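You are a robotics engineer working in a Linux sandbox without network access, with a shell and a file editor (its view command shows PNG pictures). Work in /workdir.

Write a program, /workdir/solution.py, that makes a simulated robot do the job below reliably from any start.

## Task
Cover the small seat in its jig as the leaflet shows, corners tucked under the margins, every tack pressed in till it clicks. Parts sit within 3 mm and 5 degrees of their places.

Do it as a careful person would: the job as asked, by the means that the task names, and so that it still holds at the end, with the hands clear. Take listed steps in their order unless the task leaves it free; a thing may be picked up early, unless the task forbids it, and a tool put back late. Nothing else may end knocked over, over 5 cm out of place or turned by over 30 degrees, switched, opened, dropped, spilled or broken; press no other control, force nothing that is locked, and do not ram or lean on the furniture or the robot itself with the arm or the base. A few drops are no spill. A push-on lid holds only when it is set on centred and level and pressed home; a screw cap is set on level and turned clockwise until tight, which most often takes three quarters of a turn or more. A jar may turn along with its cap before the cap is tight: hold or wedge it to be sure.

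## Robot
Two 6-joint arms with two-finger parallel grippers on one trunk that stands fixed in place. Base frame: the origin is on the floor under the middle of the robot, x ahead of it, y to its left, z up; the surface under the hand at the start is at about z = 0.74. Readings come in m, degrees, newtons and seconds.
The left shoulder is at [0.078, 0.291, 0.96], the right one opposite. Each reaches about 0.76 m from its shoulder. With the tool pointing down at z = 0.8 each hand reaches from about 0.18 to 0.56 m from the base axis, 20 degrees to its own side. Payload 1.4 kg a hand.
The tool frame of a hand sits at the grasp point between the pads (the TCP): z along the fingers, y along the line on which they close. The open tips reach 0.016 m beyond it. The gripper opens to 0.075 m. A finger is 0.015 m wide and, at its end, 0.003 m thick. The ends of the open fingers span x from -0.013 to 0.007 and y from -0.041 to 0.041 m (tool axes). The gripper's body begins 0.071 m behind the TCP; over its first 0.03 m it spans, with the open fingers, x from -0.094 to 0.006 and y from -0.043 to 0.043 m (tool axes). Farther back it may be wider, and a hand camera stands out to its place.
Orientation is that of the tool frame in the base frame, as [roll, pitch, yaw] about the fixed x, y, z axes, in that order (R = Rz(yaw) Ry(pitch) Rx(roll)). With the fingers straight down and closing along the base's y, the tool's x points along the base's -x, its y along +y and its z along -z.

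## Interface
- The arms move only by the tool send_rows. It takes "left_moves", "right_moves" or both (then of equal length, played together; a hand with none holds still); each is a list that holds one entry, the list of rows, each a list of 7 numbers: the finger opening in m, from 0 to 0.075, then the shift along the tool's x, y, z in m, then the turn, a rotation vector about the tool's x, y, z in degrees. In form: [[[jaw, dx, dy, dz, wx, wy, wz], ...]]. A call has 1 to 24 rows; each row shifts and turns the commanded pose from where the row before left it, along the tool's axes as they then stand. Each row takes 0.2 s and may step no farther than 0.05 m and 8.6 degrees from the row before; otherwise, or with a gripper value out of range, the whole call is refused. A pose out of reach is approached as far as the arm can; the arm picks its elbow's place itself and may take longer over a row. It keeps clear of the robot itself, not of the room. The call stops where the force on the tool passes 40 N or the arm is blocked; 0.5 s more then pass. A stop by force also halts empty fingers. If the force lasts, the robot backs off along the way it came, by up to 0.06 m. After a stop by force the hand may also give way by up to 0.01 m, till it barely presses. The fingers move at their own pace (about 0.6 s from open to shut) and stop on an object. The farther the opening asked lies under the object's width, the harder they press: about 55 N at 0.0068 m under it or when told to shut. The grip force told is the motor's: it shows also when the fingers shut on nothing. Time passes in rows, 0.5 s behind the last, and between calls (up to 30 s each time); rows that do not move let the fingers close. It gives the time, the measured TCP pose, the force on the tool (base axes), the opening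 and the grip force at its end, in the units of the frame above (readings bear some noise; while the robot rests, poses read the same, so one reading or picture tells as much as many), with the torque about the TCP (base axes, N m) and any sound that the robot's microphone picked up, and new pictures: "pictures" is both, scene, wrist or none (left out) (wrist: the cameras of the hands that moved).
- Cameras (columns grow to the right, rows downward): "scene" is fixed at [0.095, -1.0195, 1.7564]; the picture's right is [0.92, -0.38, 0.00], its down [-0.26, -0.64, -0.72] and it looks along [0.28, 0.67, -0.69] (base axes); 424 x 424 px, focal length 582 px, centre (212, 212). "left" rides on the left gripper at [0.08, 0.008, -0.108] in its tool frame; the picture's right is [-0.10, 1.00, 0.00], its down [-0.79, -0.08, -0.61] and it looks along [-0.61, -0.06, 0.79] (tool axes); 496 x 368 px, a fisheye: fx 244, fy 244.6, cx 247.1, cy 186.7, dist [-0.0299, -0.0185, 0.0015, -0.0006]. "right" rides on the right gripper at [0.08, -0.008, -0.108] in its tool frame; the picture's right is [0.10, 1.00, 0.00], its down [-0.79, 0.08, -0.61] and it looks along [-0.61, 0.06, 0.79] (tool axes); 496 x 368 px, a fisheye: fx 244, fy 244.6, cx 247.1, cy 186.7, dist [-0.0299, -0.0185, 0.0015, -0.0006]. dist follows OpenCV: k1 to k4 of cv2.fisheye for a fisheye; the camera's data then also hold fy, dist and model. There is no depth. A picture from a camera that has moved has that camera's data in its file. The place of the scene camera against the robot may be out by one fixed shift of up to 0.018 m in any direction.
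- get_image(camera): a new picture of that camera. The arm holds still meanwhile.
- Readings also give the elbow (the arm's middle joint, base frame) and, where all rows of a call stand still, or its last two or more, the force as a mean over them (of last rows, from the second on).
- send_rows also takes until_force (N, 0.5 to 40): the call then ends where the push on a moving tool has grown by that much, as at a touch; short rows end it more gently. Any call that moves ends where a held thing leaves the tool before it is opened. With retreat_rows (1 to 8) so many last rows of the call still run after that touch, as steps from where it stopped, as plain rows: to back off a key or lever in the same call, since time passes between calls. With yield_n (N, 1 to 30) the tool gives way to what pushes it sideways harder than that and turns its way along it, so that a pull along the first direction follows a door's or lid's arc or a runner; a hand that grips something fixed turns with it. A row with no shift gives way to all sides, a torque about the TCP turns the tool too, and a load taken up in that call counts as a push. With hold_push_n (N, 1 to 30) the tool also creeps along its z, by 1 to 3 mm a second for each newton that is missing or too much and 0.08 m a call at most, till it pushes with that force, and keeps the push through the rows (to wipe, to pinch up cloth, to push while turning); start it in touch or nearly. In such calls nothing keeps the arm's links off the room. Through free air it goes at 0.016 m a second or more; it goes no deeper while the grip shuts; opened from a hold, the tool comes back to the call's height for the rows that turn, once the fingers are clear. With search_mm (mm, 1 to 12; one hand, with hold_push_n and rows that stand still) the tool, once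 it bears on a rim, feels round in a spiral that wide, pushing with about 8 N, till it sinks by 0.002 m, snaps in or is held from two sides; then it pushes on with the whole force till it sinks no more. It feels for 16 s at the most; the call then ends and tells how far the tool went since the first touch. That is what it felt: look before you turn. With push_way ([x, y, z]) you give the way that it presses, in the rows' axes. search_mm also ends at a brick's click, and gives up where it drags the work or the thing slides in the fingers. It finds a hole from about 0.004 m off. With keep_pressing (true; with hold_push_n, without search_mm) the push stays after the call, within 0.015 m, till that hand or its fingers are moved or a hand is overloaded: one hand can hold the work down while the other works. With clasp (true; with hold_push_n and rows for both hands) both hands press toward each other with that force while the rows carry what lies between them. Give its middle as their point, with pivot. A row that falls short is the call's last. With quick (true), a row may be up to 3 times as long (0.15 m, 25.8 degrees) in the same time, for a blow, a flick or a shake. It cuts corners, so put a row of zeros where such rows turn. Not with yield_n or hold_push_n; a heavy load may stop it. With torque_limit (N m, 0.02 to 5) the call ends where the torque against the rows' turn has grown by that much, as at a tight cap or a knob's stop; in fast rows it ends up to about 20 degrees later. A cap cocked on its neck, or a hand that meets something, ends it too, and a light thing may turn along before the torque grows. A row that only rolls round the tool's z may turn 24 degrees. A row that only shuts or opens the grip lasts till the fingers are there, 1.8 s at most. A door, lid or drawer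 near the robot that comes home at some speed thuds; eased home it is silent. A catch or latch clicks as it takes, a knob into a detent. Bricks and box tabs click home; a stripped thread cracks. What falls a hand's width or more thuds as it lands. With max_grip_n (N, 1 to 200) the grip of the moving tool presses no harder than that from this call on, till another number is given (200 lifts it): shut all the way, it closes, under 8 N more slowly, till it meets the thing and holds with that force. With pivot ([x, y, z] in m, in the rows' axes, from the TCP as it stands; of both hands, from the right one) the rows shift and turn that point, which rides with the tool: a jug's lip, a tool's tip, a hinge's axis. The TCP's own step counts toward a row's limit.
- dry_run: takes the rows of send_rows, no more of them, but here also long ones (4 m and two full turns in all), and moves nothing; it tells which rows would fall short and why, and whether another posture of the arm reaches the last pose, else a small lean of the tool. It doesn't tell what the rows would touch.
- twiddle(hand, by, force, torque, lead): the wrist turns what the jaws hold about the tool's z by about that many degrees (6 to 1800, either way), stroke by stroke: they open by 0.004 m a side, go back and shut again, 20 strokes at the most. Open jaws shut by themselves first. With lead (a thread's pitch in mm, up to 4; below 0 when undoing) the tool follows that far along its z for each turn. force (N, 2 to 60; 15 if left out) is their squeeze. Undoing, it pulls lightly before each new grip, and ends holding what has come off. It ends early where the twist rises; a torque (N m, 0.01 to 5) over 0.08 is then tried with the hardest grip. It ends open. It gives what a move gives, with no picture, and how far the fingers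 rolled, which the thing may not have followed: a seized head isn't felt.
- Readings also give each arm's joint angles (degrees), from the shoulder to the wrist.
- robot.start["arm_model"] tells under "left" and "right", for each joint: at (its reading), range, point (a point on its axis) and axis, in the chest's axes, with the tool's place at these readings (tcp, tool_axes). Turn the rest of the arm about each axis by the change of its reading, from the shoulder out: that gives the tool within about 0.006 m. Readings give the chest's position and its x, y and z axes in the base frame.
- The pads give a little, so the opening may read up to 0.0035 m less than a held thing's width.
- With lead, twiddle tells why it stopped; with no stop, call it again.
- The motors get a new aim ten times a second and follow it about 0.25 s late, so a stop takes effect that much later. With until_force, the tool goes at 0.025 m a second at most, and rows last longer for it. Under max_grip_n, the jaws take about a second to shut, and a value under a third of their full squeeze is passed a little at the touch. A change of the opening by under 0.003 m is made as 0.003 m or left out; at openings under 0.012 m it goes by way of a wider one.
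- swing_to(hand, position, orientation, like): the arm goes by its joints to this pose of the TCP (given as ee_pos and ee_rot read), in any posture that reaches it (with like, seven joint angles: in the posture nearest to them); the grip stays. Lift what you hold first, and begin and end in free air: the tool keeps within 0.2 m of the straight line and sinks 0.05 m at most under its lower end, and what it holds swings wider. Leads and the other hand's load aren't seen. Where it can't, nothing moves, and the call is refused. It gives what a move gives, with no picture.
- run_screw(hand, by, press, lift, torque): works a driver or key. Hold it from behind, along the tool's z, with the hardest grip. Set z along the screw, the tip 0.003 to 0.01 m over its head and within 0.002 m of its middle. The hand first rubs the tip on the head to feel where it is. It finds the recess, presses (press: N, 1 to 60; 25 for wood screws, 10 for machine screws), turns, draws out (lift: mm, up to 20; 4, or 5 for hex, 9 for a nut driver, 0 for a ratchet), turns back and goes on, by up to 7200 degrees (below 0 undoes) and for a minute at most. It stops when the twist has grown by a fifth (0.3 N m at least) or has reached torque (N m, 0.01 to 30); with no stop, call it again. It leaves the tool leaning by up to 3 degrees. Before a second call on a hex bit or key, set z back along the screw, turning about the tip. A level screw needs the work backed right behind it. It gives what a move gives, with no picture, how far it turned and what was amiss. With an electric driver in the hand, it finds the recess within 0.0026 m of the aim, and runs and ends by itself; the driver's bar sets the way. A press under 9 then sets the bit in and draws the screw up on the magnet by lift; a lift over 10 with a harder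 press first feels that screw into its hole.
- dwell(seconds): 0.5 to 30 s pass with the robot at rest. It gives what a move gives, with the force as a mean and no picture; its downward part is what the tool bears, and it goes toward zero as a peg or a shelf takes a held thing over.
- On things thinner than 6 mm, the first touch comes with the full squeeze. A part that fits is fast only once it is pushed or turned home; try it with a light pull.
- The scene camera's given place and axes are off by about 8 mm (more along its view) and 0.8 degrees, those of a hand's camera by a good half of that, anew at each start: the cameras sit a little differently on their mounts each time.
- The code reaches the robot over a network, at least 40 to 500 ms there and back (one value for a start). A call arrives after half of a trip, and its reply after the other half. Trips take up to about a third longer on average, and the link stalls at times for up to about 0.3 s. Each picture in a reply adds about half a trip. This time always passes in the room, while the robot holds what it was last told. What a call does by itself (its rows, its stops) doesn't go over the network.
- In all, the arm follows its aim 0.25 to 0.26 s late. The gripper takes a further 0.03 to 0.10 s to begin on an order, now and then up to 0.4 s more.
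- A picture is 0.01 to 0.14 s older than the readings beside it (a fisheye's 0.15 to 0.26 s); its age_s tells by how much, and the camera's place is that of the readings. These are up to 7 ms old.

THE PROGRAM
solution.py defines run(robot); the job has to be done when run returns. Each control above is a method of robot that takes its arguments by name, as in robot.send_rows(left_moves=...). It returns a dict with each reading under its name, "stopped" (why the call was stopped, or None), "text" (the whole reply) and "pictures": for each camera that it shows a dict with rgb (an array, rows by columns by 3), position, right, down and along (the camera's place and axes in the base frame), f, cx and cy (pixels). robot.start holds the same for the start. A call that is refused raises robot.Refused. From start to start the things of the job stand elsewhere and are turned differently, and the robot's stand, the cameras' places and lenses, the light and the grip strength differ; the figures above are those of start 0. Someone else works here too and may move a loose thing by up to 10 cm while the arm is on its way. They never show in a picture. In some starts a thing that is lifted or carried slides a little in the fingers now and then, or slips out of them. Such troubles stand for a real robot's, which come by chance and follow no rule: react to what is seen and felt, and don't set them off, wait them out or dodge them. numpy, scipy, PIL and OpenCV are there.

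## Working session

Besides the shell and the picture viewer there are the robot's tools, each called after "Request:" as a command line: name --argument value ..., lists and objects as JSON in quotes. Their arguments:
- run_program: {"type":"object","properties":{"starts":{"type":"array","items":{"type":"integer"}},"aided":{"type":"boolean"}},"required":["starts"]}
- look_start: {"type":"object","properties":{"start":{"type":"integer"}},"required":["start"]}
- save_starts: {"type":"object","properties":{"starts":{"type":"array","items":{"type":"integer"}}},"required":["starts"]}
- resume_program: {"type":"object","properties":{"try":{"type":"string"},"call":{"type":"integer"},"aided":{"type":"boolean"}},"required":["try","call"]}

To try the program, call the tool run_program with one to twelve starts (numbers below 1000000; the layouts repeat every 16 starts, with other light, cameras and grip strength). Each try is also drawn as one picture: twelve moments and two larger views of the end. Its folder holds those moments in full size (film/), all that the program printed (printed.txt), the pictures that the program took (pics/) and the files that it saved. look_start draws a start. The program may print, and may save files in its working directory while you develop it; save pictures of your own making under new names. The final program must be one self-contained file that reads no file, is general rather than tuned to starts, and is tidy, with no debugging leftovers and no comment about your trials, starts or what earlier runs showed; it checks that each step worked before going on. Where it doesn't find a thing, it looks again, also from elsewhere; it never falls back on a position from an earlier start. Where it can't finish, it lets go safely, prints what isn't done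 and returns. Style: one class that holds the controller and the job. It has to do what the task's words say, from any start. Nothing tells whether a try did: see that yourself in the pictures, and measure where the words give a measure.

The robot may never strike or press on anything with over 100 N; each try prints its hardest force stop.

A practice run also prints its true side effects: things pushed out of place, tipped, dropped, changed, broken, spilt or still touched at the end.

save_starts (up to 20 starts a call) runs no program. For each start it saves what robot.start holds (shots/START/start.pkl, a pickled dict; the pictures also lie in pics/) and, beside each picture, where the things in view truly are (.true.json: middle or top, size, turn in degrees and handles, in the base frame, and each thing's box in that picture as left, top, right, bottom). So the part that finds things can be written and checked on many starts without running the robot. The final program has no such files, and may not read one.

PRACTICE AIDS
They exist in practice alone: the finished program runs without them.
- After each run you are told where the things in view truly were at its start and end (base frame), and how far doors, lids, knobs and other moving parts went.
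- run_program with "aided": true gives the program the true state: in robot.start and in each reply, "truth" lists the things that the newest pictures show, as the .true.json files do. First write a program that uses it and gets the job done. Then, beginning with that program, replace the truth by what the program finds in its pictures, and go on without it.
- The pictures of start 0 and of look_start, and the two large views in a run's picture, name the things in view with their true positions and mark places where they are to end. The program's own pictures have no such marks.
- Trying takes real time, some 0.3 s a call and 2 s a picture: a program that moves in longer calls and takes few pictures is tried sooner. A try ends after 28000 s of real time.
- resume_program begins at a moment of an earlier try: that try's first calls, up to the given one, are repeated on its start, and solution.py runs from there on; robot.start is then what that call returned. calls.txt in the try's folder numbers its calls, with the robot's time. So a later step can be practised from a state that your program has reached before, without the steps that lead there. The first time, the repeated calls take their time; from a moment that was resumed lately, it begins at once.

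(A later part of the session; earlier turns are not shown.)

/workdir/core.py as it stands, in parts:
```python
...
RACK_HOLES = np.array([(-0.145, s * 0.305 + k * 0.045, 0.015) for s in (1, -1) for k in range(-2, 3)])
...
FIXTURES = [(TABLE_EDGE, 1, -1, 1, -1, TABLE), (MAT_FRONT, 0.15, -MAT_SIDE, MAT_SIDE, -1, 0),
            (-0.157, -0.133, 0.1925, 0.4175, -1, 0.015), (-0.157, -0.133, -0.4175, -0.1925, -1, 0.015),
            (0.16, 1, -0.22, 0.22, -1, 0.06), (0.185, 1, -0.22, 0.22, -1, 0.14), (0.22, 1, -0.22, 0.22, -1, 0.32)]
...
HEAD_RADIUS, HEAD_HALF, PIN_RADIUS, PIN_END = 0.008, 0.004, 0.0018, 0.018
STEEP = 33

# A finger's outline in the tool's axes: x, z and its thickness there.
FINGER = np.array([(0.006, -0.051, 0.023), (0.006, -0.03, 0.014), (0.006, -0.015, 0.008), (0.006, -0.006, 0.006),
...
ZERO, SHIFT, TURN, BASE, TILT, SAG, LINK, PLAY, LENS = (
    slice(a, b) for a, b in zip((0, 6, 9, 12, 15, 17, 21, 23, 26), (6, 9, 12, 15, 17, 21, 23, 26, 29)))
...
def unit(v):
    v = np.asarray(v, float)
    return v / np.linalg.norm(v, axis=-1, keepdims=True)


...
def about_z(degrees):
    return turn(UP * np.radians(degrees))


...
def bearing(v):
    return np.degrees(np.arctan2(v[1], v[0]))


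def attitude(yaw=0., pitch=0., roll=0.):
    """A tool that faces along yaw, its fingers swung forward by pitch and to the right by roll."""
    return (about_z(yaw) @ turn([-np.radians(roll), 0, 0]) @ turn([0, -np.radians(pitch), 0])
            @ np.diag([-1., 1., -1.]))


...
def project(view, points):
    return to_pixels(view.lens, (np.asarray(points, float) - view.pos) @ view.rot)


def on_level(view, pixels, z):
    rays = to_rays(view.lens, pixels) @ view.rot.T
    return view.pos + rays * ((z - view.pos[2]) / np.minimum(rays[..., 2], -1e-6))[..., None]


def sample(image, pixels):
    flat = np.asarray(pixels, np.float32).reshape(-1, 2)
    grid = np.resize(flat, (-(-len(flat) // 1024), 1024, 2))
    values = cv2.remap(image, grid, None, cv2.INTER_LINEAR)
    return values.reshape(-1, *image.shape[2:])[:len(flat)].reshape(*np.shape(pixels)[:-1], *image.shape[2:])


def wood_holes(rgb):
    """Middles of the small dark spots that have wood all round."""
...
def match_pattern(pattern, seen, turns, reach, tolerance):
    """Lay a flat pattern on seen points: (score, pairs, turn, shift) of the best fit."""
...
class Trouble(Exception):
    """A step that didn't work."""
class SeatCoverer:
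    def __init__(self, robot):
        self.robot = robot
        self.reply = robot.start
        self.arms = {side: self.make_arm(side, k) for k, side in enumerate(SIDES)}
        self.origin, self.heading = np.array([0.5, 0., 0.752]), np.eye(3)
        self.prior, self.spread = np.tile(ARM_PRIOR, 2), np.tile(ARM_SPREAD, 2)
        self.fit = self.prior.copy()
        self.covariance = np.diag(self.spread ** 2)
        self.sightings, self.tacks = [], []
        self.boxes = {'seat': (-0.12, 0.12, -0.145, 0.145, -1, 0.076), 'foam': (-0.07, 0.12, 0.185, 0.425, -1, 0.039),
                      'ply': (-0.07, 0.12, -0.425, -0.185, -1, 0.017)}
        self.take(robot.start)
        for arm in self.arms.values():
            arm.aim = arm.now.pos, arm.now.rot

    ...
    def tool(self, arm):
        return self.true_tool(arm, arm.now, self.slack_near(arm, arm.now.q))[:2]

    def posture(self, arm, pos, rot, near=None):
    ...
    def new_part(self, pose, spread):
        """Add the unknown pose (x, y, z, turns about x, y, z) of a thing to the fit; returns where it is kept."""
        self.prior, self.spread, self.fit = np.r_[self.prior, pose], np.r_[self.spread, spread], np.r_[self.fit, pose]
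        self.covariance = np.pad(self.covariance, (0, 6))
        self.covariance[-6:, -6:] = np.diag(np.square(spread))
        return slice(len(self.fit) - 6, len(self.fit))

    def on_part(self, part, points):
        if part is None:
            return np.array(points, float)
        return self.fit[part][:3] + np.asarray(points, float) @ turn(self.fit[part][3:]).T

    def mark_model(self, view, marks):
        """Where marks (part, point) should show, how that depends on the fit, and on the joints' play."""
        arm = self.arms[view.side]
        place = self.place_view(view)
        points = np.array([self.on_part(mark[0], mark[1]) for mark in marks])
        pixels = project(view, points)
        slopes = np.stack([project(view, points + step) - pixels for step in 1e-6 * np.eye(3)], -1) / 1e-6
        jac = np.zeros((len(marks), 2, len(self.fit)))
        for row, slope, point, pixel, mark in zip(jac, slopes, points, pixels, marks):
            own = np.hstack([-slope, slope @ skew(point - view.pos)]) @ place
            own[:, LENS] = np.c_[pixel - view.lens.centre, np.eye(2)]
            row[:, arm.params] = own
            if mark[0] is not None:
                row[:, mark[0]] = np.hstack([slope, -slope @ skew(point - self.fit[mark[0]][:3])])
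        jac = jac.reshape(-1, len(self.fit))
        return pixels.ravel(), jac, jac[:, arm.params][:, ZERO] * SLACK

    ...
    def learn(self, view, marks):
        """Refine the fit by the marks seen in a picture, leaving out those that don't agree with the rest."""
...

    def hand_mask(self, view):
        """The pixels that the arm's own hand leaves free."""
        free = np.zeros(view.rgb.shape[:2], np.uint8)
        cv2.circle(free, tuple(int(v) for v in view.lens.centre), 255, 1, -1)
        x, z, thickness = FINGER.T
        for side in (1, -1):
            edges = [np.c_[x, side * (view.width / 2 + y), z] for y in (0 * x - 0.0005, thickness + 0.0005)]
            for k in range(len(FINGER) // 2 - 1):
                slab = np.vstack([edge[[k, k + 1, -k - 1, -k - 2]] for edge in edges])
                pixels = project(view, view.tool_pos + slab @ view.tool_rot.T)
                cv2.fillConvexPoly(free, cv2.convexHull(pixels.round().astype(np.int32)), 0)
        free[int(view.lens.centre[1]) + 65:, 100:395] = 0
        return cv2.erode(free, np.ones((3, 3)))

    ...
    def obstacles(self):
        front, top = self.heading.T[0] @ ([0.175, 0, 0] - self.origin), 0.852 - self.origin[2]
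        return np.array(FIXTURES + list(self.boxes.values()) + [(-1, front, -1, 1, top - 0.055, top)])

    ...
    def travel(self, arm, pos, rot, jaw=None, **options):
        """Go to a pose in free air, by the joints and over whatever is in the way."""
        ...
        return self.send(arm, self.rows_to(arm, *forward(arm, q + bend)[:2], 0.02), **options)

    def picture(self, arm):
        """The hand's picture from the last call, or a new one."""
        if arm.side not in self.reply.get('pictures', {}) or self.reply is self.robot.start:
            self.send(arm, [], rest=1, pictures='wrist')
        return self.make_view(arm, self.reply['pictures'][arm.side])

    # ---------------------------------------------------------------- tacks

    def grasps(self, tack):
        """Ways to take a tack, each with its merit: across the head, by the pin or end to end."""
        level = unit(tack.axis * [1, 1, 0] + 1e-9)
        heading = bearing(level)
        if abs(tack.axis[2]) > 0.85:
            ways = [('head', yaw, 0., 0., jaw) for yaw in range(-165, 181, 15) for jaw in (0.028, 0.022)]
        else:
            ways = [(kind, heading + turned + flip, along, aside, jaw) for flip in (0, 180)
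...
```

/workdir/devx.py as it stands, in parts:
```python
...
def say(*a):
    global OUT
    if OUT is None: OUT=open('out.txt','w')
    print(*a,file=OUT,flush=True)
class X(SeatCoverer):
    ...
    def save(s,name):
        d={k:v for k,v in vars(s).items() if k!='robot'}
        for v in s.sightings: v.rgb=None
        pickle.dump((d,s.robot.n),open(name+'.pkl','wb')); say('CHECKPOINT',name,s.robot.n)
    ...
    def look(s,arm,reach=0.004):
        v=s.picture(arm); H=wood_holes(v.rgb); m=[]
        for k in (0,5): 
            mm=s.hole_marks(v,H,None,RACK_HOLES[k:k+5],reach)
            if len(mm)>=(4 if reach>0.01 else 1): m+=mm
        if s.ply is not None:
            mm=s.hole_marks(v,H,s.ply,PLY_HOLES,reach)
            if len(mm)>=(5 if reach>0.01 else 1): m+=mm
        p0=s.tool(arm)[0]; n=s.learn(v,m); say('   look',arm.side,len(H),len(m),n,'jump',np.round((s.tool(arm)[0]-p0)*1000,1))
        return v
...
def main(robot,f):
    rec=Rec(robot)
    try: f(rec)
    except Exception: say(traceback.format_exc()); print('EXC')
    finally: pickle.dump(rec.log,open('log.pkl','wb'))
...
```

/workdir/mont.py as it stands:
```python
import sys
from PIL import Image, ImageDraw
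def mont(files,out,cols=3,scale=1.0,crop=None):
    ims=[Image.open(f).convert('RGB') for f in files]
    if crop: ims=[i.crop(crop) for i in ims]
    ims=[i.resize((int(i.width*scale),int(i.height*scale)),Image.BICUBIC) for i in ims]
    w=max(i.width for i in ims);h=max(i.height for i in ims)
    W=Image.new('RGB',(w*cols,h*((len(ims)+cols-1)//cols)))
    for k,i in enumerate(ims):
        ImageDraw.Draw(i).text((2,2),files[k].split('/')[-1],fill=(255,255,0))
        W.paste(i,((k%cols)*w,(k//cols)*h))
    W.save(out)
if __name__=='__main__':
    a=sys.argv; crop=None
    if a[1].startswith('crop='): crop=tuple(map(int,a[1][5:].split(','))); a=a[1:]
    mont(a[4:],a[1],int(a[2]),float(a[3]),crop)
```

```bash
cd /workdir; grep -v "  look" runs/012*/out.txt | cut -c1-200
```

```text
[array([-228., -118.,   -4.]), array([-229.,  -30.,   -4.]), array([-195., -289.,    8.]), array([-173., -137.,    8.]), array([-116., -187.,    8.])]
   tack [-172.7 -137.5    8. ] -153 0.0 0.78 mid [-178.9 -140.7    8. ]
   truth [-178. -140.    8.] 91 -53.0
namespace(head=array([-0.185, -0.4  ,  0.008]), axis=array([0., 1., 0.]), ground=0.0)
grasp 57 namespace(kind='ends', pos=array([-0.178 , -0.1425,  0.0185]), rot=array([[ 0.4617, -0.887 ,  0.    ],
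       [-0.887 , -0.4617,  0.    ],
       [ 0.    ,  0.    , -1.    ]]), jaw=0.032, yaw=np.float64(117.49999997563424), pitch=0, merit=2.0566666666666666) 3.7538704872131348
   tack [-172.6 -137.7    8. ] -155 0.0 0.68 mid [-179.  -140.7    8. ]
   truth [-178. -140.    8.] 91 -53.0
#39 over t 79.4 p [-177.8 -143.    25. ] lag [0.5 0.4 2.2] F [ 0.8 -0.3  0.3] w 0.0324 0.1
#40 down t 80.7 p [-177.7 -142.4   17.9] lag [0.2 1.2 1.6] F [ 0.4 -0.7  1. ] w 0.0324 0.0
   want [-177.9 -142.7   18.5]
#41 grip t 82.9 p [-178.5 -143.2   17.1] lag [-0.2 -0.1  0.8] F [ 0.5 -0.3  0.6] w 0.0212 20.6
   held [-0.0022 -0.0077  0.0091] [-0.0435  0.9991  0.0001]
#42 lift t 84.6 p [-180.1 -144.8   39.4] lag [-1.7 -1.7 -1.8] F [ 1.3  0.2 -0.6] w 0.0212 20.6
   truth [-181. -143.   30.] 92 -46.0
#45 put t 93.4 p [-187.8 -392.6   19.9] lag [-0.3 -0.5  1.3] F [-0.5  1.   0.8] w 0.0212 21.2
   want [-0.1875 -0.3924  0.0181]
   tack [-184.9 -398.5    8. ] 88 0.0 1.07 mid [-184.7 -391.5    8. ]
   truth [-186. -393.    8.] 91 -168.0
steep 0.004500000000000001
   tack [-184.8 -398.6    8. ] 91 0.0 1.05 mid [-185.  -391.6    8. ]
   truth [-186. -393.    8.] 91 -168.0
#52 over t 107.3 p [-185.3 -406.2   23.8] lag [-2.  -1.2 -0.1] F [ 0.5 -1.   0.4] w 0.0263 0.1
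#53 down t 108.6 p [-185.5 -406.3   19.1] lag [-2.3 -1.4  0.9] F [-0.8 -0.5  0.5] w 0.0263 0.1
   want [-185.1 -406.    18.1]
#54 grip t 110.7 p [-184.7 -404.8   18.3] lag [-1.5  0.1  0.1] F [0. 0. 0.] w 0.0149 21.6
   held [ 0.     -0.0001  0.0121] [ 0.8357 -0.0636  0.5456]
#55 lift t 112.5 p [-185.4 -405.3   41.6] lag [-1.8  0.1 -1.3] F [-0.2  0.3 -0.1] w 0.0149 21.4
   truth [-185. -392.   31.] 91 -176.0
rack [ 0.0251 -0.089  -0.9957] 0.0037139653251830503
#59 over hole t 124.6 p [-149.6 -222.    44.4] lag [-0.7 -0.9  0.5] F [ 0.5 -0.4  1. ] w 0.0149 21.5
   want [-0.15   -0.2219  0.0402]
   truth [-145. -214.   31.] 6 -107.0
#60 in t 126.8 p [-149.5 -222.    30.4] lag [-0.6 -0.8  1.5] F [ 0.4 -0.3 -0.1] w 0.0149 21.5
   truth [-145. -214.   17.] 6 -106.0
   truth [-145. -214.   14.] 0 -106.0
   tack [-143.3 -210.8    4. ] 0 1.0 0.82 mid [-143.3 -210.8   11. ]
   truth [-145. -214.   14.] 0 -106.0
   tack [-227.7 -119.    -3.1] -97 0.32 1.07 mid [-228.5 -125.6   -0.9]
   truth [-228. -124.   -4.] 91 86.0
namespace(head=array([-0.175, -0.075,  0.008]), axis=array([ 0.2588, -0.9659,  0.    ]), ground=0.0)
grasp 84 namespace(kind='head', pos=array([-0.2285, -0.1258,  0.0083]), rot=array([[-0.1156, -0.9928,  0.031 ],
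       [-0.959 ,  0.1197,  0.257 ],
       [-0.2588,  0.    , -0.9659]]), jaw=0.022, yaw=np.float64(83.1250000528289), pitch=15, merit=np.float64(2.7923489724839414)) 0.14536690711975098
   tack [-228.1 -118.3   -3.5] -94 0.15 1.16 mid [-228.6 -125.3   -2.4]
   truth [-228. -124.   -4.] 91 86.0
#70 over t 147.2 p [-228.5 -124.9   13.8] lag [-2.3 -1.2 -1.6] F [ 0.   0.3 -0.6] w 0.022 0.0
#71 down t 148.5 p [-227.1 -122.5   10.9] lag [-0.3  1.3  1.3] F [-0.9  0.3  0.1] w 0.022 0.1
   want [-228.9 -125.2    7.9]
#72 grip t 150.4 p [-227.7 -123.    10.9] lag [-1.1  1.   1.3] F [0.9 0.7 0.3] w 0.0148 21.2
   held [-0.0005  0.001   0.0151] [ 0.91   -0.0527 -0.4113]
#73 lift t 152.1 p [-229.2 -124.9   33.3] lag [-2.3 -1.2 -1.2] F [ 0.8  1.  -0.8] w 0.0148 20.9
   truth [-229. -126.   18.] 92 4.0
#75 put t 156.2 p [-173.8  -78.5   26.7] lag [-0.7  0.6  2.3] F [-1.  -0.2  0.3] w 0.0148 21.4
   want [-0.1731 -0.0791  0.024 ]
   tack [-172.   -70.4    8. ] -76 0.0 1.15 mid [-170.4  -77.2    8. ]
   truth [-171.  -78.    8.] 91 16.0
steep 0.004500000000000001
   tack [-171.9  -71.9    8. ] -78 0.0 0.99 mid [-170.4  -78.7    8. ]
   truth [-171.  -78.    8.] 91 16.0
#81 over t 167.1 p [-174.2  -64.5   24. ] lag [-2.1 -0.3  0.7] F [-1.1 -0.5  0.4] w 0.0257 0.0
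#82 down t 168.4 p [-173.4  -64.5   18.9] lag [-1.5 -0.4  1.5] F [-0.5 -0.8  0. ] w 0.0257 0.0
   want [-173.7  -64.7   18.1]
#83 grip t 170.5 p [-172.9  -64.3   18.2] lag [-1.1 -0.2  0.8] F [-0.6  0.   0.5] w 0.0149 22.2
   held [0.0008 0.0008 0.0127] [0.8377 0.0228 0.5457]
#84 lift t 172.2 p [-173.4  -65.1   39.5] lag [-1.4 -1.1 -2.8] F [0.6 0.4 0.4] w 0.0148 20.9
   truth [-170.  -79.   29.] 92 18.0
rack [-0.0591 -0.0411 -0.9974] 0.004722450210466179
#91 over hole t 187.2 p [-149.3 -267.2   45.3] lag [-1.2 -0.4 -0.2] F [ 0.1  0.4 -0.6] w 0.0148 21.4
   want [-0.1491 -0.2675  0.0412]
   truth [-145. -261.   30.] 6 -94.0
#92 in t 189.4 p [-149.  -266.6   30.6] lag [-0.8  0.   0.1] F [ 0.3 -1.2  0.7] w 0.0148 21.0
   truth [-144. -260.   16.] 5 -94.0
   truth [-144. -260.   14.] 0 -94.0
   tack [-139.7 -258.3    4. ] 0 1.0 0.81 mid [-139.7 -258.3   11. ]
   truth [-144. -260.   14.] 0 -94.0
   tack [-195.  -288.6    8. ] -17 0.0 1.01 mid [-188.4 -290.7    8. ]
   truth [-190. -291.    8.] 91 78.0
namespace(head=array([-0.175, -0.1  ,  0.008]), axis=array([ 0.2588, -0.9659,  0.    ]), ground=0.0)
grasp 105 namespace(kind='head', pos=array([-0.197 , -0.288 ,  0.0185]), rot=array([[-0.9537,  0.3007,  0.    ],
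       [ 0.3007,  0.9537,  0.    ],
       [ 0.    ,  0.    , -1.    ]]), jaw=0.028, yaw=np.float64(-17.49999992812686), pitch=0, merit=3.9766666666666666) 0.21875405311584473
   tack [-194.7 -288.7    8. ] -18 0.0 1.06 mid [-188.1 -290.8    8. ]
   truth [-190. -291.    8.] 91 78.0
#100 over t 205.2 p [-196.3 -288.    24.4] lag [-2.   0.3  0.8] F [-1.4 -1.1 -0.9] w 0.0272 0.1
#101 down t 206.6 p [-196.2 -287.9   18.2] lag [-1.6  0.3  0.4] F [-0.1 -0.4 -0.4] w 0.0272 0.0
   want [-196.6 -288.1   18.5]
#102 grip t 208.7 p [-196.3 -287.9   17.8] lag [-1.7  0.3  0. ] F [-0.6  0.1 -0.1] w 0.0148 20.6
   held [-0.0016 -0.0001  0.0098] [-1.     -0.0087  0.0013]
#103 lift t 210.4 p [-197.7 -288.4   41.4] lag [-3.  -0.1 -1.3] F [ 0.1 -0.2 -0.9] w 0.0148 21.1
   truth [-192. -290.   31.] 91 77.0
#105 put t 217.0 p [-175.8  -97.5   20.6] lag [-0.5  0.9  1.3] F [ 0.6 -1.2 -0.4] w 0.0148 20.4
   want [-0.1754 -0.0984  0.0188]
   tack [-175.7  -99.1    8. ] -71 0.0 0.95 mid [-173.5 -105.8    8. ]
   truth [-175. -104.    8.] 91 25.0
steep 0.003731870618202557
   tack [-176.   -98.7    8. ] -74 0.0 0.94 mid [-174.  -105.5    8. ]
   truth [-175. -104.    8.] 91 25.0
#115 over t 238.3 p [-178.4  -92.3   23.4] lag [-2.1  0.2  0.4] F [-0.2  0.5 -0.9] w 0.0257 0.0
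#116 down t 239.6 p [-178.1  -92.1   18.5] lag [-1.8 -0.3  0.7] F [ 0.  -1.8 -0.1] w 0.0257 0.2
   want [-178.3  -91.7   18.1]
#117 grip t 241.8 p [-177.5  -91.5   18. ] lag [-1.   0.2  0.2] F [ 0.2 -1.3  0.1] w 0.0149 21.5
   held [0.0007 0.0009 0.0124] [0.8356 0.0487 0.5472]
#118 lift t 243.4 p [-177.8  -92.    40.1] lag [-1.3 -0.3 -2.6] F [ 0.2  0.8 -0.1] w 0.0149 22.3
   truth [-173. -104.   30.] 92 27.0
rack [-0.0813 -0.0098 -0.9966] 0.0044081898335255505
#125 over hole t 258.1 p [-149.6 -311.8   44.6] lag [-1.8  0.8 -1.2] F [ 0.4 -0.4 -2.1] w 0.0149 21.8
   want [-0.1498 -0.312   0.0409]
   truth [-143. -307.   31.] 5 -126.0
#126 in t 260.2 p [-145.  -309.9   37.4] lag [2.8 2.6 6.6] F [-3.1  0.2  7.3] w 0.0148 21.6
   truth [-139. -306.   26.] 19 -128.0
   truth [-144. -260.   14.] 0 -94.0
   tack [-139.8 -254.7    4. ] 0 1.0 0.91 mid [-139.8 -254.7   11. ]
   truth [-144. -260.   14.] 0 -94.0
CHECKPOINT end 129
```

```bash
cd /workdir; ls runs/012_start14/pics/*.png | tail -14 | tr '\n' ' '; P=runs/012_start14/pics; python3 mont.py crop=100,0,400,240 v/a.png 4 1.6 $(ls $P/*.png | tail -13 | head -12)
```

```text
runs/012_start14/pics/122_right.png runs/012_start14/pics/123_right.png runs/012_start14/pics/124_right.png runs/012_start14/pics/130_right.png runs/012_start14/pics/131_right.png runs/012_start14/pics/132_right.png runs/012_start14/pics/136_right.png runs/012_start14/pics/140_right.png runs/012_start14/pics/147_right.png runs/012_start14/pics/148_right.png runs/012_start14/pics/151_right.png runs/012_start14/pics/157_right.png runs/012_start14/pics/159_right.png runs/012_start14/pics/161_right.png 
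```

View /workdir/v/a.png

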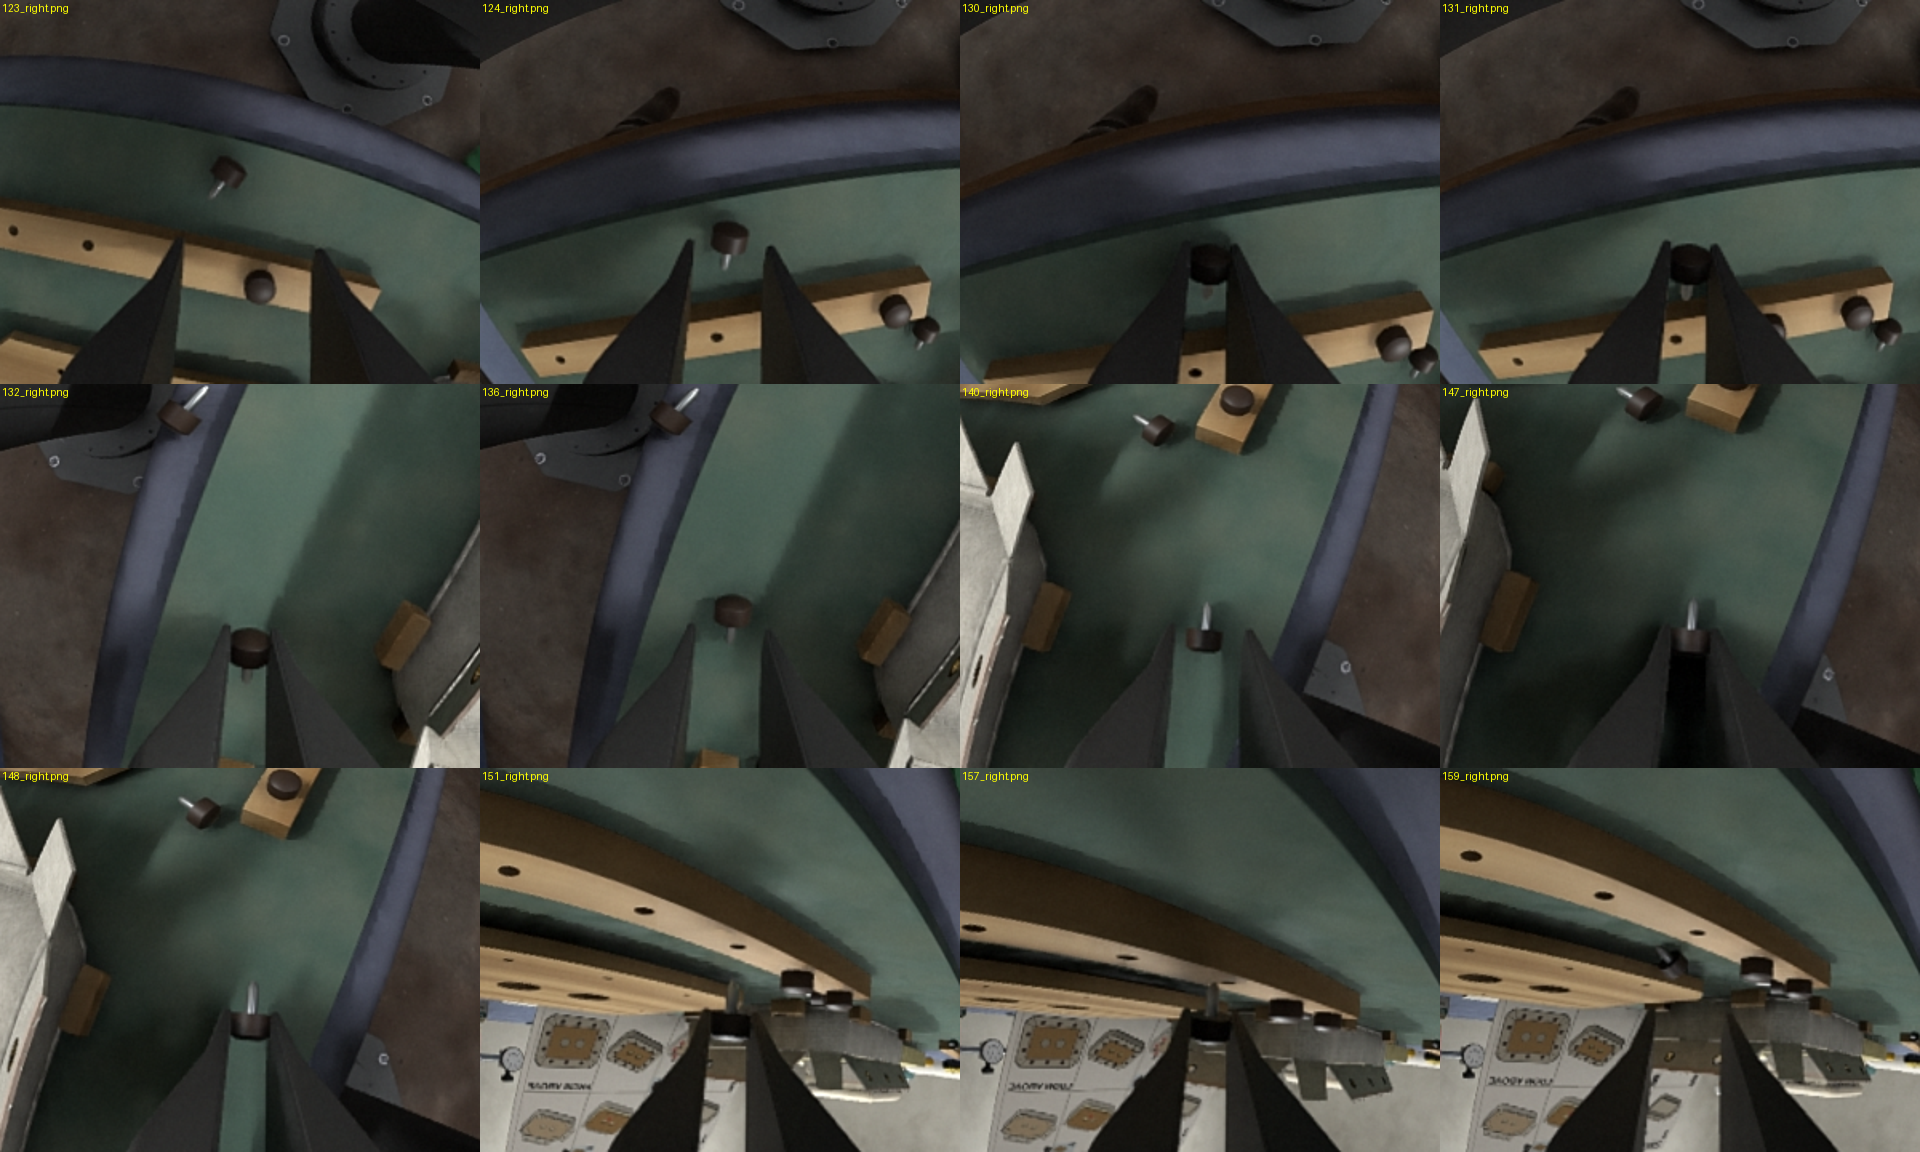

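```bash
cd /workdir; python3 - <<'E'
src=open('core.py').read()
# tool-fixed marks
src=src.replace('''        points = np.array([self.on_part(mark[0], mark[1]) for mark in marks])
''','''        points = np.array([view.tool_pos + view.tool_rot @ mark[1] if mark[0] == 'hand' else self.on_part(*mark[:2])
                           for mark in marks])
''')
src=src.replace('''            row[:, arm.params] = own
            if mark[0] is not None:
''','''            if mark[0] == 'hand':
                own[:, ZERO] = own[:, BASE.start:LENS.start] = 0
            row[:, arm.params] = own
            if isinstance(mark[0], slice):
''')
src=src.replace('''    def hand_mask(self, view):''','''    def tip_marks(self, view):
        """The hand's own fingertips, where they stand against something bright."""
        marks = []
        for side in (1, -1) if view.width > 0.04 else ():
            point = FINGERTIP + [0, side * (view.width / 2 + 0.0013), 0]
            tip, base = project(view, view.tool_pos + np.array([point, point - [0.004, 0, 0.01]]) @ view.tool_rot.T)
            way = unit(base - tip)
            along, across = np.mgrid[-26:26:0.25, -20:20:0.25]
            pixels = tip + along[..., None] * way + across[..., None] * [way[1], -way[0]]
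            red = sample(view.rgb[..., 0], pixels)
            bright, dark = np.median(red[:24]), np.percentile(red[-40:], 12)
            _, labels, boxes, _ = cv2.connectedComponentsWithStats((red < (bright + dark) / 2).astype(np.uint8))
            finger = labels == np.bincount(labels[-8:].ravel(), minlength=2)[1:].argmax() + 1
            if bright < 1.9 * dark or not finger.any() or finger[:24].any():
                continue
            end = along[finger].min()
            if 15 < (finger & (along < end + 6)).sum() / 16 < 45:
                marks.append(('hand', point, pixels[finger & (along < end + 2)].mean(0) - way, 0.5))
        return marks

    def hand_mask(self, view):''')
src=src.replace("STEEP = 33\n","STEEP = 33\nFINGERTIP = np.array([0.005, 0., 0.0165])\n")
src=src.replace('''    # ---------------------------------------------------------------- tacks
''','''    # ---------------------------------------------------------------- finding the jig

    def park(self, arm):
        side = 1 if arm.side == 'left' else -1
        self.travel(arm, self.heading.T @ ([0.24, side * 0.5, 1.0] - self.origin), self.heading.T @ attitude(side * 45))

    def find_rack(self, arm):
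        """Look for the arm's own rack; returns the picture, the marks of its holes and its middle in the base frame."""
        side, holes = (1, RACK_HOLES[:5]) if arm.side == 'left' else (-1, RACK_HOLES[5:])
        for x, y, z in ((0.38, 0.3, 0.97), (0.38, 0.2, 0.97), (0.38, 0.42, 0.97), (0.3, 0.3, 0.95), (0.44, 0.3, 0.94)):
            self.travel(arm, np.array([x, side * y, z]) - self.origin, attitude(), jaw=0.075, rest=1, pictures='wrist')
            view = self.picture(arm)
            pixels = wood_holes(view.rgb)
            seen = on_level(view, pixels, holes[0, 2])
            for inner in (holes, holes[[0, 1, 2, 4]], holes[[0, 1, 3, 4]], holes[[0, 2, 3, 4]]):
                _, pairs, _, _ = match_pattern(inner[:, :2], seen[:, :2], np.arange(-30, 31, 2), 0.35, 0.006)
                if len(pairs) == len(inner):
                    middle = np.mean([seen[k] - inner[i] + holes[2] for i, k in pairs], 0)
                    return view, [(None, inner[i], pixels[k], 0.15) for i, k in pairs], middle + self.origin
        raise Trouble(f'the {arm.side} rack of the jig is nowhere to be seen')

    def find_jig(self):
        """Set the jig's frame by its two racks."""
        left, right = self.arms.values()
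        first, second = (left, right) if left.now.pos[1] > -right.now.pos[1] else (right, left)
        boxes, self.boxes = self.boxes, {'anything': (-0.25, 1, -1, 1, -1, 0.12)}
        self.park(second)
        found = {}
        for arm in (first, second):
            found[arm.side] = self.find_rack(arm)
            self.park(arm)
        self.heading = about_z(bearing(found['left'][2] - found['right'][2]) - 90)
        self.origin = (found['left'][2] + found['right'][2]) / 2 - self.heading @ RACK_HOLES.mean(0)
        self.boxes = boxes
        for view, marks, _ in found.values():
            self.learn(view, marks)

    # ---------------------------------------------------------------- tacks
''')
src=src.replace("self.boxes = boxes\n","self.boxes, self.fixtures = boxes, FIXTURES\n").replace("np.array(FIXTURES + list","np.array(self.fixtures + list").replace("self.sightings, self.tacks = [], []","self.sightings, self.tacks, self.fixtures = [], [], []")
open('core.py','w').write(src)
d=open('devx.py').read()
d=d.replace("        p0=s.tool(arm)[0]; n=s.learn(v,m);","        m+=s.tip_marks(v)\n        p0=s.tool(arm)[0]; n=s.learn(v,m);")
d=d.replace("        return s\n","        if not hasattr(s,'fixtures'): s.fixtures=FIXTURES\n        return s\n",1)
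open('devx.py','w').write(d)
E
cat > solution.py <<'E'
import sys; sys.path.insert(0,'/workdir')
from devx import *
def job(r):
    s=X(r); s.find_jig(); say(s.origin,bearing(s.heading[:,0]),s.robot.n); views=[]
    s.ply=s.new_part([0.025,-0.305,0.017,0,0,0],[0.01,0.01,0.0003,0.002,0.002,0.1])
    for side,sg in (('right',-1),('left',1)):
        a=s.arms[side]
        for i,(x,y,z,yaw,pitch) in enumerate([(-0.05,0.3,0.13,0,5),(-0.12,0.3,0.09,0,0),(-0.11,0.28,0.10,60,10),(-0.11,0.3,0.10,-70,5),(-0.03,0.305,0.08,0,25),(-0.1,0.14,0.14,-50,0),(-0.06,0.05,0.15,-30,20),(-0.03,0.03,0.12,-20,30),(-0.13,0.22,0.09,-20,-15)]):
            try: s.travel(a,(x,sg*y,z),attitude(sg*yaw,pitch),jaw=0.075,rest=1,pictures='wrist')
            except Trouble as e: say('skip',i,e); continue
            v=s.look(a,0.02 if i<4 else 0.008); views.append(Bag(**vars(v)))
        x=s.fit[a.params]; sd=np.sqrt(np.diag(s.covariance))[a.params]
        say(side,np.degrees(x[ZERO]).round(2),(x[SHIFT]*1000).round(1),(sd[SHIFT]*1000).round(1),np.degrees(x[TURN]).round(2),(x[BASE]*1000).round(1),np.degrees(x[TILT]).round(2))
        s.park(a)
    say(s.fit[s.ply]); pickle.dump(views,open('views.pkl','wb')); s.save('surveyed')
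def run(robot): main(robot,job)
E
```

```text
(no output)
```

Request:
run_program --starts '[0,4,1]' --aided true

```text
start 0: the program ran to its end; ended at 81 s after 25 calls; force stops 0; side effects: none; picture: runs/013_start0/film.png
truly, at the start (base frame, m): firm foam slab middle [0.535, 0.225, 0.775], turned -90.0 degrees; drilled seat ply middle [0.535, -0.385, 0.765], turned -90.0 degrees; press tack middle [0.369, 0.065, 0.76], turned 102.0 degrees; press tack middle [0.4, 0.233, 0.76], turned 176.0 degrees; press tack middle [0.331, 0.334, 0.76], turned -90.0 degrees; press tack middle [0.453, 0.385, 0.748], turned 67.0 degrees; press tack middle [0.41, 0.267, 0.76], turned 49.0 degrees; press tack middle [0.34, -0.099, 0.76], turned -162.0 degrees; press tack middle [0.287, -0.024, 0.751], turned 170.0 degrees; press tack middle [0.334, -0.478, 0.76], turned 177.0 degrees; press tack middle [0.323, -0.291, 0.76], turned -22.0 degrees; press tack middle [0.315, -0.232, 0.76], turned -87.0 degrees; front linen margin middle [0.403, -0.08, 0.812], turned to -35.1 degrees (shut -60.0, open 93.0); front right linen corner middle [0.418, -0.197, 0.811], turned to -35.1 degrees (shut -60.0, open 93.0); front left linen corner middle [0.418, 0.037, 0.811], turned to -35.1 degrees (shut -60.0, open 93.0); right linen margin middle [0.51, -0.211, 0.812], turned to -35.1 degrees (shut -60.0, open 93.0)
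truly, at the end (base frame, m): firm foam slab middle [0.535, 0.225, 0.775], turned -90.0 degrees; drilled seat ply middle [0.535, -0.385, 0.765], turned -90.0 degrees; press tack middle [0.369, 0.065, 0.76], turned 102.0 degrees; press tack middle [0.4, 0.233, 0.76], turned 176.0 degrees; press tack middle [0.331, 0.334, 0.76], turned -90.0 degrees; press tack middle [0.453, 0.385, 0.748], turned 67.0 degrees; press tack middle [0.41, 0.267, 0.76], turned 49.0 degrees; press tack middle [0.34, -0.099, 0.76], turned -162.0 degrees; press tack middle [0.287, -0.024, 0.751], turned 170.0 degrees; press tack middle [0.334, -0.478, 0.76], turned 177.0 degrees; press tack middle [0.323, -0.291, 0.76], turned -22.0 degrees; press tack middle [0.315, -0.232, 0.76], turned -87.0 degrees; front right linen corner middle [0.418, -0.197, 0.811], turned to -35.1 degrees (shut -60.0, open 93.0); yellow air stapler magazine slide middle [0.365, 0.818, 0.762], slid to 0.0 (shut 0.0, open 0.11); right linen margin middle [0.51, -0.211, 0.812], turned to -35.1 degrees (shut -60.0, open 93.0)
truly, parts that move: front linen margin turns from -60 (shut) to 93 (open) degrees: -35.1 at the start, -35.1 to -35.1 on the way, -35.1 at the end; front right linen corner turns from -60 (shut) to 93 (open) degrees: -35.1 at the start, -35.1 to -35.1 on the way, -35.1 at the end; front left linen corner turns from -60 (shut) to 93 (open) degrees: -35.1 at the start, -35.1 to -35.1 on the way, -35.1 at the end; right linen margin turns from -60 (shut) to 93 (open) degrees: -35.1 at the start, -35.1 to -35.1 on the way, -35.1 at the end; left linen margin turns from -60 (shut) to 93 (open) degrees: -35.1 at the start, -35.1 to -35.1 on the way, -35.1 at the end; back left linen corner turns from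 -60 (shut) to 93 (open) degrees: -35.1 at the start, -35.1 to -35.1 on the way, -35.1 at the end; yellow air stapler magazine slide slides from 0 (shut) to 110 (open) mm: 0 at the start, 0 to 0 on the way, 0 at the end; back right linen corner turns from -60 (shut) to 93 (open) degrees: -35.1 at the start, -35.1 to -35.1 on the way, -35.1 at the end

start 4: the program ran to its end; ended at 80 s after 23 calls; force stops 0; side effects: none; picture: runs/013_start4/film.png
truly, at the start (base frame, m): firm foam slab middle [0.535, 0.125, 0.775], turned -90.0 degrees; drilled seat ply middle [0.535, -0.485, 0.765], turned -90.0 degrees; press tack middle [0.32, -0.176, 0.76], turned -106.0 degrees; press tack middle [0.399, 0.132, 0.76], turned -9.0 degrees; press tack middle [0.289, 0.084, 0.75], turned -172.0 degrees; press tack middle [0.408, 0.06, 0.76], turned 91.0 degrees; press tack middle [0.325, 0.142, 0.76], turned 0.0 degrees; press tack middle [0.306, -0.581, 0.76], turned -5.0 degrees; press tack middle [0.398, -0.58, 0.76], turned 86.0 degrees; press tack middle [0.288, -0.302, 0.748], turned -103.0 degrees; press tack middle [0.285, -0.495, 0.751], turned 137.0 degrees; press tack middle [0.369, -0.322, 0.76], turned -56.0 degrees; front left linen corner middle [0.418, -0.063, 0.811], turned to -35.1 degrees (shut -60.0, open 93.0); left linen margin middle [0.51, -0.049, 0.812], turned to -35.1 degrees (shut -60.0, open 93.0); front right linen corner middle [0.418, -0.297, 0.811], turned to -35.1 degrees (shut -60.0, open 93.0); front linen margin middle [0.403, -0.18, 0.812], turned to -35.1 degrees (shut -60.0, open 93.0)
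truly, at the end (base frame, m): firm foam slab middle [0.535, 0.125, 0.775], turned -90.0 degrees; drilled seat ply middle [0.535, -0.485, 0.765], turned -90.0 degrees; press tack middle [0.32, -0.176, 0.76], turned -106.0 degrees; press tack middle [0.399, 0.132, 0.76], turned -9.0 degrees; press tack middle [0.289, 0.084, 0.75], turned -172.0 degrees; press tack middle [0.408, 0.06, 0.76], turned 91.0 degrees; press tack middle [0.325, 0.142, 0.76], turned 0.0 degrees; press tack middle [0.306, -0.581, 0.76], turned -5.0 degrees; press tack middle [0.398, -0.58, 0.76], turned 86.0 degrees; press tack middle [0.288, -0.302, 0.748], turned -103.0 degrees; press tack middle [0.285, -0.495, 0.751], turned 137.0 degrees; press tack middle [0.369, -0.322, 0.76], turned -56.0 degrees; front right linen corner middle [0.418, -0.297, 0.811], turned to -35.1 degrees (shut -60.0, open 93.0); right linen margin middle [0.51, -0.311, 0.812], turned to -35.1 degrees (shut -60.0, open 93.0); front linen margin middle [0.403, -0.18, 0.812], turned to -35.1 degrees (shut -60.0, open 93.0); back right linen corner middle [0.602, -0.297, 0.811], turned to -35.1 degrees (shut -60.0, open 93.0)
truly, parts that move: front left linen corner turns from -60 (shut) to 93 (open) degrees: -35.1 at the start, -35.1 to -35.1 on the way, -35.1 at the end; left linen margin turns from -60 (shut) to 93 (open) degrees: -35.1 at the start, -35.1 to -35.1 on the way, -35.1 at the end; front right linen corner turns from -60 (shut) to 93 (open) degrees: -35.1 at the start, -35.1 to -35.1 on the way, -35.1 at the end; front linen margin turns from -60 (shut) to 93 (open) degrees: -35.1 at the start, -35.1 to -35.1 on the way, -35.1 at the end; yellow air stapler magazine slide slides from 0 (shut) to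 110 (open) mm: 0 at the start, 0 to 0 on the way, 0 at the end; right linen margin turns from -60 (shut) to 93 (open) degrees: -35.1 at the start, -35.1 to -35.1 on the way, -35.1 at the end; yellow air stapler trigger turns from 0 (shut) to 14 (open) degrees: -0 at the start, -0 to -0 on the way, -0 at the end; back right linen corner turns from -60 (shut) to 93 (open) degrees: -35.1 at the start, -35.1 to -35.1 on the way, -35.1 at the end

start 1: the program ran to its end; ended at 86 s after 25 calls; force stops 0; side effects: none; picture: runs/013_start1/film.png
truly, at the start (base frame, m): firm foam slab middle [0.585, 0.275, 0.775], turned -90.0 degrees; drilled seat ply middle [0.585, -0.335, 0.765], turned -90.0 degrees; press tack middle [0.398, 0.15, 0.76], turned 53.0 degrees; press tack middle [0.336, 0.083, 0.748], turned -107.0 degrees; press tack middle [0.372, 0.002, 0.76], turned 58.0 degrees; press tack middle [0.365, 0.331, 0.76], turned 5.0 degrees; press tack middle [0.419, 0.411, 0.76], turned -2.0 degrees; press tack middle [0.423, -0.077, 0.76], turned -34.0 degrees; press tack middle [0.341, -0.42, 0.748], turned 100.0 degrees; press tack middle [0.377, -0.367, 0.76], turned 12.0 degrees; press tack middle [0.428, -0.175, 0.76], turned -54.0 degrees; press tack middle [0.452, -0.334, 0.76], turned -99.0 degrees; front left linen corner middle [0.468, 0.087, 0.811], turned to -35.1 degrees (shut -60.0, open 93.0); front linen margin middle [0.454, -0.03, 0.812], turned to -35.1 degrees (shut -60.0, open 93.0); left linen margin middle [0.56, 0.101, 0.812], turned to -35.1 degrees (shut -60.0, open 93.0); front right linen corner middle [0.468, -0.147, 0.811], turned to -35.1 degrees (shut -60.0, open 93.0)
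truly, at the end (base frame, m): firm foam slab middle [0.585, 0.275, 0.775], turned -90.0 degrees; drilled seat ply middle [0.585, -0.335, 0.765], turned -90.0 degrees; press tack middle [0.398, 0.15, 0.76], turned 53.0 degrees; press tack middle [0.336, 0.083, 0.748], turned -107.0 degrees; press tack middle [0.372, 0.002, 0.76], turned 58.0 degrees; press tack middle [0.365, 0.331, 0.76], turned 5.0 degrees; press tack middle [0.419, 0.411, 0.76], turned -2.0 degrees; press tack middle [0.423, -0.077, 0.76], turned -34.0 degrees; press tack middle [0.341, -0.42, 0.748], turned 100.0 degrees; press tack middle [0.377, -0.367, 0.76], turned 12.0 degrees; press tack middle [0.428, -0.175, 0.76], turned -54.0 degrees; press tack middle [0.452, -0.334, 0.76], turned -99.0 degrees; front right linen corner middle [0.468, -0.147, 0.811], turned to -35.1 degrees (shut -60.0, open 93.0)
truly, parts that move: front left linen corner turns from -60 (shut) to 93 (open) degrees: -35.1 at the start, -35.1 to -35.1 on the way, -35.1 at the end; front linen margin turns from -60 (shut) to 93 (open) degrees: -35.1 at the start, -35.1 to -35.1 on the way, -35.1 at the end; left linen margin turns from -60 (shut) to 93 (open) degrees: -35.1 at the start, -35.1 to -35.1 on the way, -35.1 at the end; front right linen corner turns from -60 (shut) to 93 (open) degrees: -35.1 at the start, -35.1 to -35.1 on the way, -35.1 at the end; right linen margin turns from -60 (shut) to 93 (open) degrees: -35.1 at the start, -35.1 to -35.1 on the way, -35.1 at the end; back right linen corner turns from -60 (shut) to 93 (open) degrees: -35.1 at the start, -35.1 to -35.1 on the way, -35.1 at the end; back left linen corner turns from -60 (shut) to 93 (open) degrees: -35.1 at the start, -35.1 to -35.1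 on the way, -35.1 at the end
```

```bash
cd /workdir; for d in runs/013*; do echo $d; cut -c1-200 $d/out.txt | sed 's/   look //; s/ jump//' | tr '\n' ';' | sed 's/;\(right \[\|left \[\)/\n\1/g'; echo; done
```

```text
runs/013_start0
[ 0.5014 -0.0775  0.752 ] -0.7262018856345662 5;right 15 10 10 [-3.8  4.6  3.2];right 12 5 5 [-1.1  0.8 -0.7];right 14 15 15 [-0.7  0.3 -0.8];right 14 13 13 [ 0.7 -0.2  0.3];right 10 11 11 [ 0.3 -0.8 -0.2];right 10 9 9 [ 0.7 -1.   0. ];right 11 7 7 [-0.5  0.  -0.7];right 9 7 7 [0.1 0.1 0. ];right 13 12 12 [ 0.8 -0.1  0. ]
right [-0.43  0.15 -0.09  0.48  1.03 -5.53] [-2.  -4.7  2.2] [0.2 0.3 0.3] [-0.26  0.29  0.43] [-7.4 12.8 -2.3] [-0.01 -1.65];left 3 2 2 [-0.8  1.7  4.1];left 5 5 5 [ 0.4 -0.5  0.1];left 8 6 6 [-0.3 -0.5 -0.3];left 3 1 1 [-0.1 -0.   0.1];left 0 1 1 [-0. -0.  0.];left 1 1 1 [-0.6  2.3 -1.8];left 5 3 2 [-0.8 -0.1  2.6];left 4 3 3 [ 0.1 -0.   0. ];left 5 5 5 [1.2 0.  0.3]
left [0.64 0.18 0.17 1.13 1.16 2.41] [-0.4 -2.2  4. ] [0.5 0.7 0.5] [-0.1  -0.22 -0.32] [6.4 6.7 5.4] [-0.16 -0.2 ];[ 0.0251 -0.305   0.0171 -0.0012  0.001  -0.0006];CHECKPOINT surveyed 25;
runs/013_start1
[ 0.5464 -0.0366  0.752 ] -0.39205671697018835 5;right 14 11 11 [-11.9  -3.9   2.2];right 15 5 5 [-0.5 -0.2  0.2];right 14 15 15 [-0.2  0.4 -0.8];right 14 9 9 [ 0.3 -1.4 -0.2];right 12 11 11 [ 0.1 -0.9  0.1];right 13 8 8 [ 1.1 -0.2  0.7];right 9 10 9 [0.1 0.4 0.4];right 8 9 9 [ 0.5 -0.7 -0. ];right 13 11 11 [ 1.   0.4 -0.1]
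right [-0.41 -0.23 -0.21 -1.37 -0.04 -0.94] [0.  1.2 2.7] [0.2 0.4 0.4] [-0.65 -0.61 -0.03] [-20.9  -2.5  -1.3] [-0.02 -1.04];left 3 2 2 [-4.5  2.4 -2.7];left 5 5 5 [-1.1 -4.6 -0.1];left 11 5 5 [ 0.  -1.4 -0.4];left 3 1 1 [-0.1  0.   0.1];left 0 1 1 [-0.  -0.1  0. ];left 1 1 1 [ 2.   0.8 -0.7];left 5 2 2 [ 0.5 -0.   0.2];left 5 3 2 [-0.2  0.   0.3];left 6 6 6 [1.5 0.5 0.3]
left [ 1.13 -0.15 -0.07  0.43  2.29  2.25] [-4.2 -2.7 -2.8] [0.6 0.8 0.5] [-0.16 -0.19 -0.19] [-6.2 -4.4  4.6] [-0.32 -0.05];[ 0.0251 -0.3051  0.017  -0.0001  0.0006 -0.0001];CHECKPOINT surveyed 25;
runs/013_start4
[ 0.4978 -0.1873  0.752 ] -3.055051093540826 5;right 14 11 11 [-25.1  -9.5  -4.5];right 9 5 5 [-0.4 -0.   0.1];right 14 14 14 [-0.2  0.8 -1. ];right 12 9 9 [-0.2 -1.1 -0.2];right 11 11 11 [-0.2 -1.1 -0.2];right 9 8 8 [ 0.1 -1.1 -0.2];right 9 6 5 [-0.1 -0.1  0.1];right 8 5 5 [-0.2 -0.4 -0.1];right 13 10 10 [ 0.2 -1.1  0.2]
right [-2.84 -0.35 -0.07 -2.07  0.99 -2.77] [-0.1  0.4 -5.7] [0.2 0.4 0.4] [-0.66 -0.49 -0.1 ] [-25.9  18.9  -1.6] [-0.03 -1.36];left 5 7 7 [-3.2 -1.9  2. ];left 6 5 5 [ 2.3  1.8 -1.6];left 16 6 6 [-0.1 -0.5  0.1];left 3 1 1 [-0.1  0.   0. ];left 0 1 1 [-0. -0.  0.];skip 5 a place is out of the left arm's reach;skip 6 a place is out of the left arm's reach;skip 7 a place is out of the left arm's reach;left 5 5 5 [1.5 0.6 0.6]
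left [ 3.01  0.56  0.2   0.83  0.3  -1.74] [-0.6  1.1  3.4] [0.5 0.7 0.5] [-0.37 -0.15  0.11] [22.7 14.3  6.7] [ 0.1  -0.44];[ 0.0251 -0.3051  0.0171 -0.0017  0.0014 -0.0007];CHECKPOINT surveyed 23;
```

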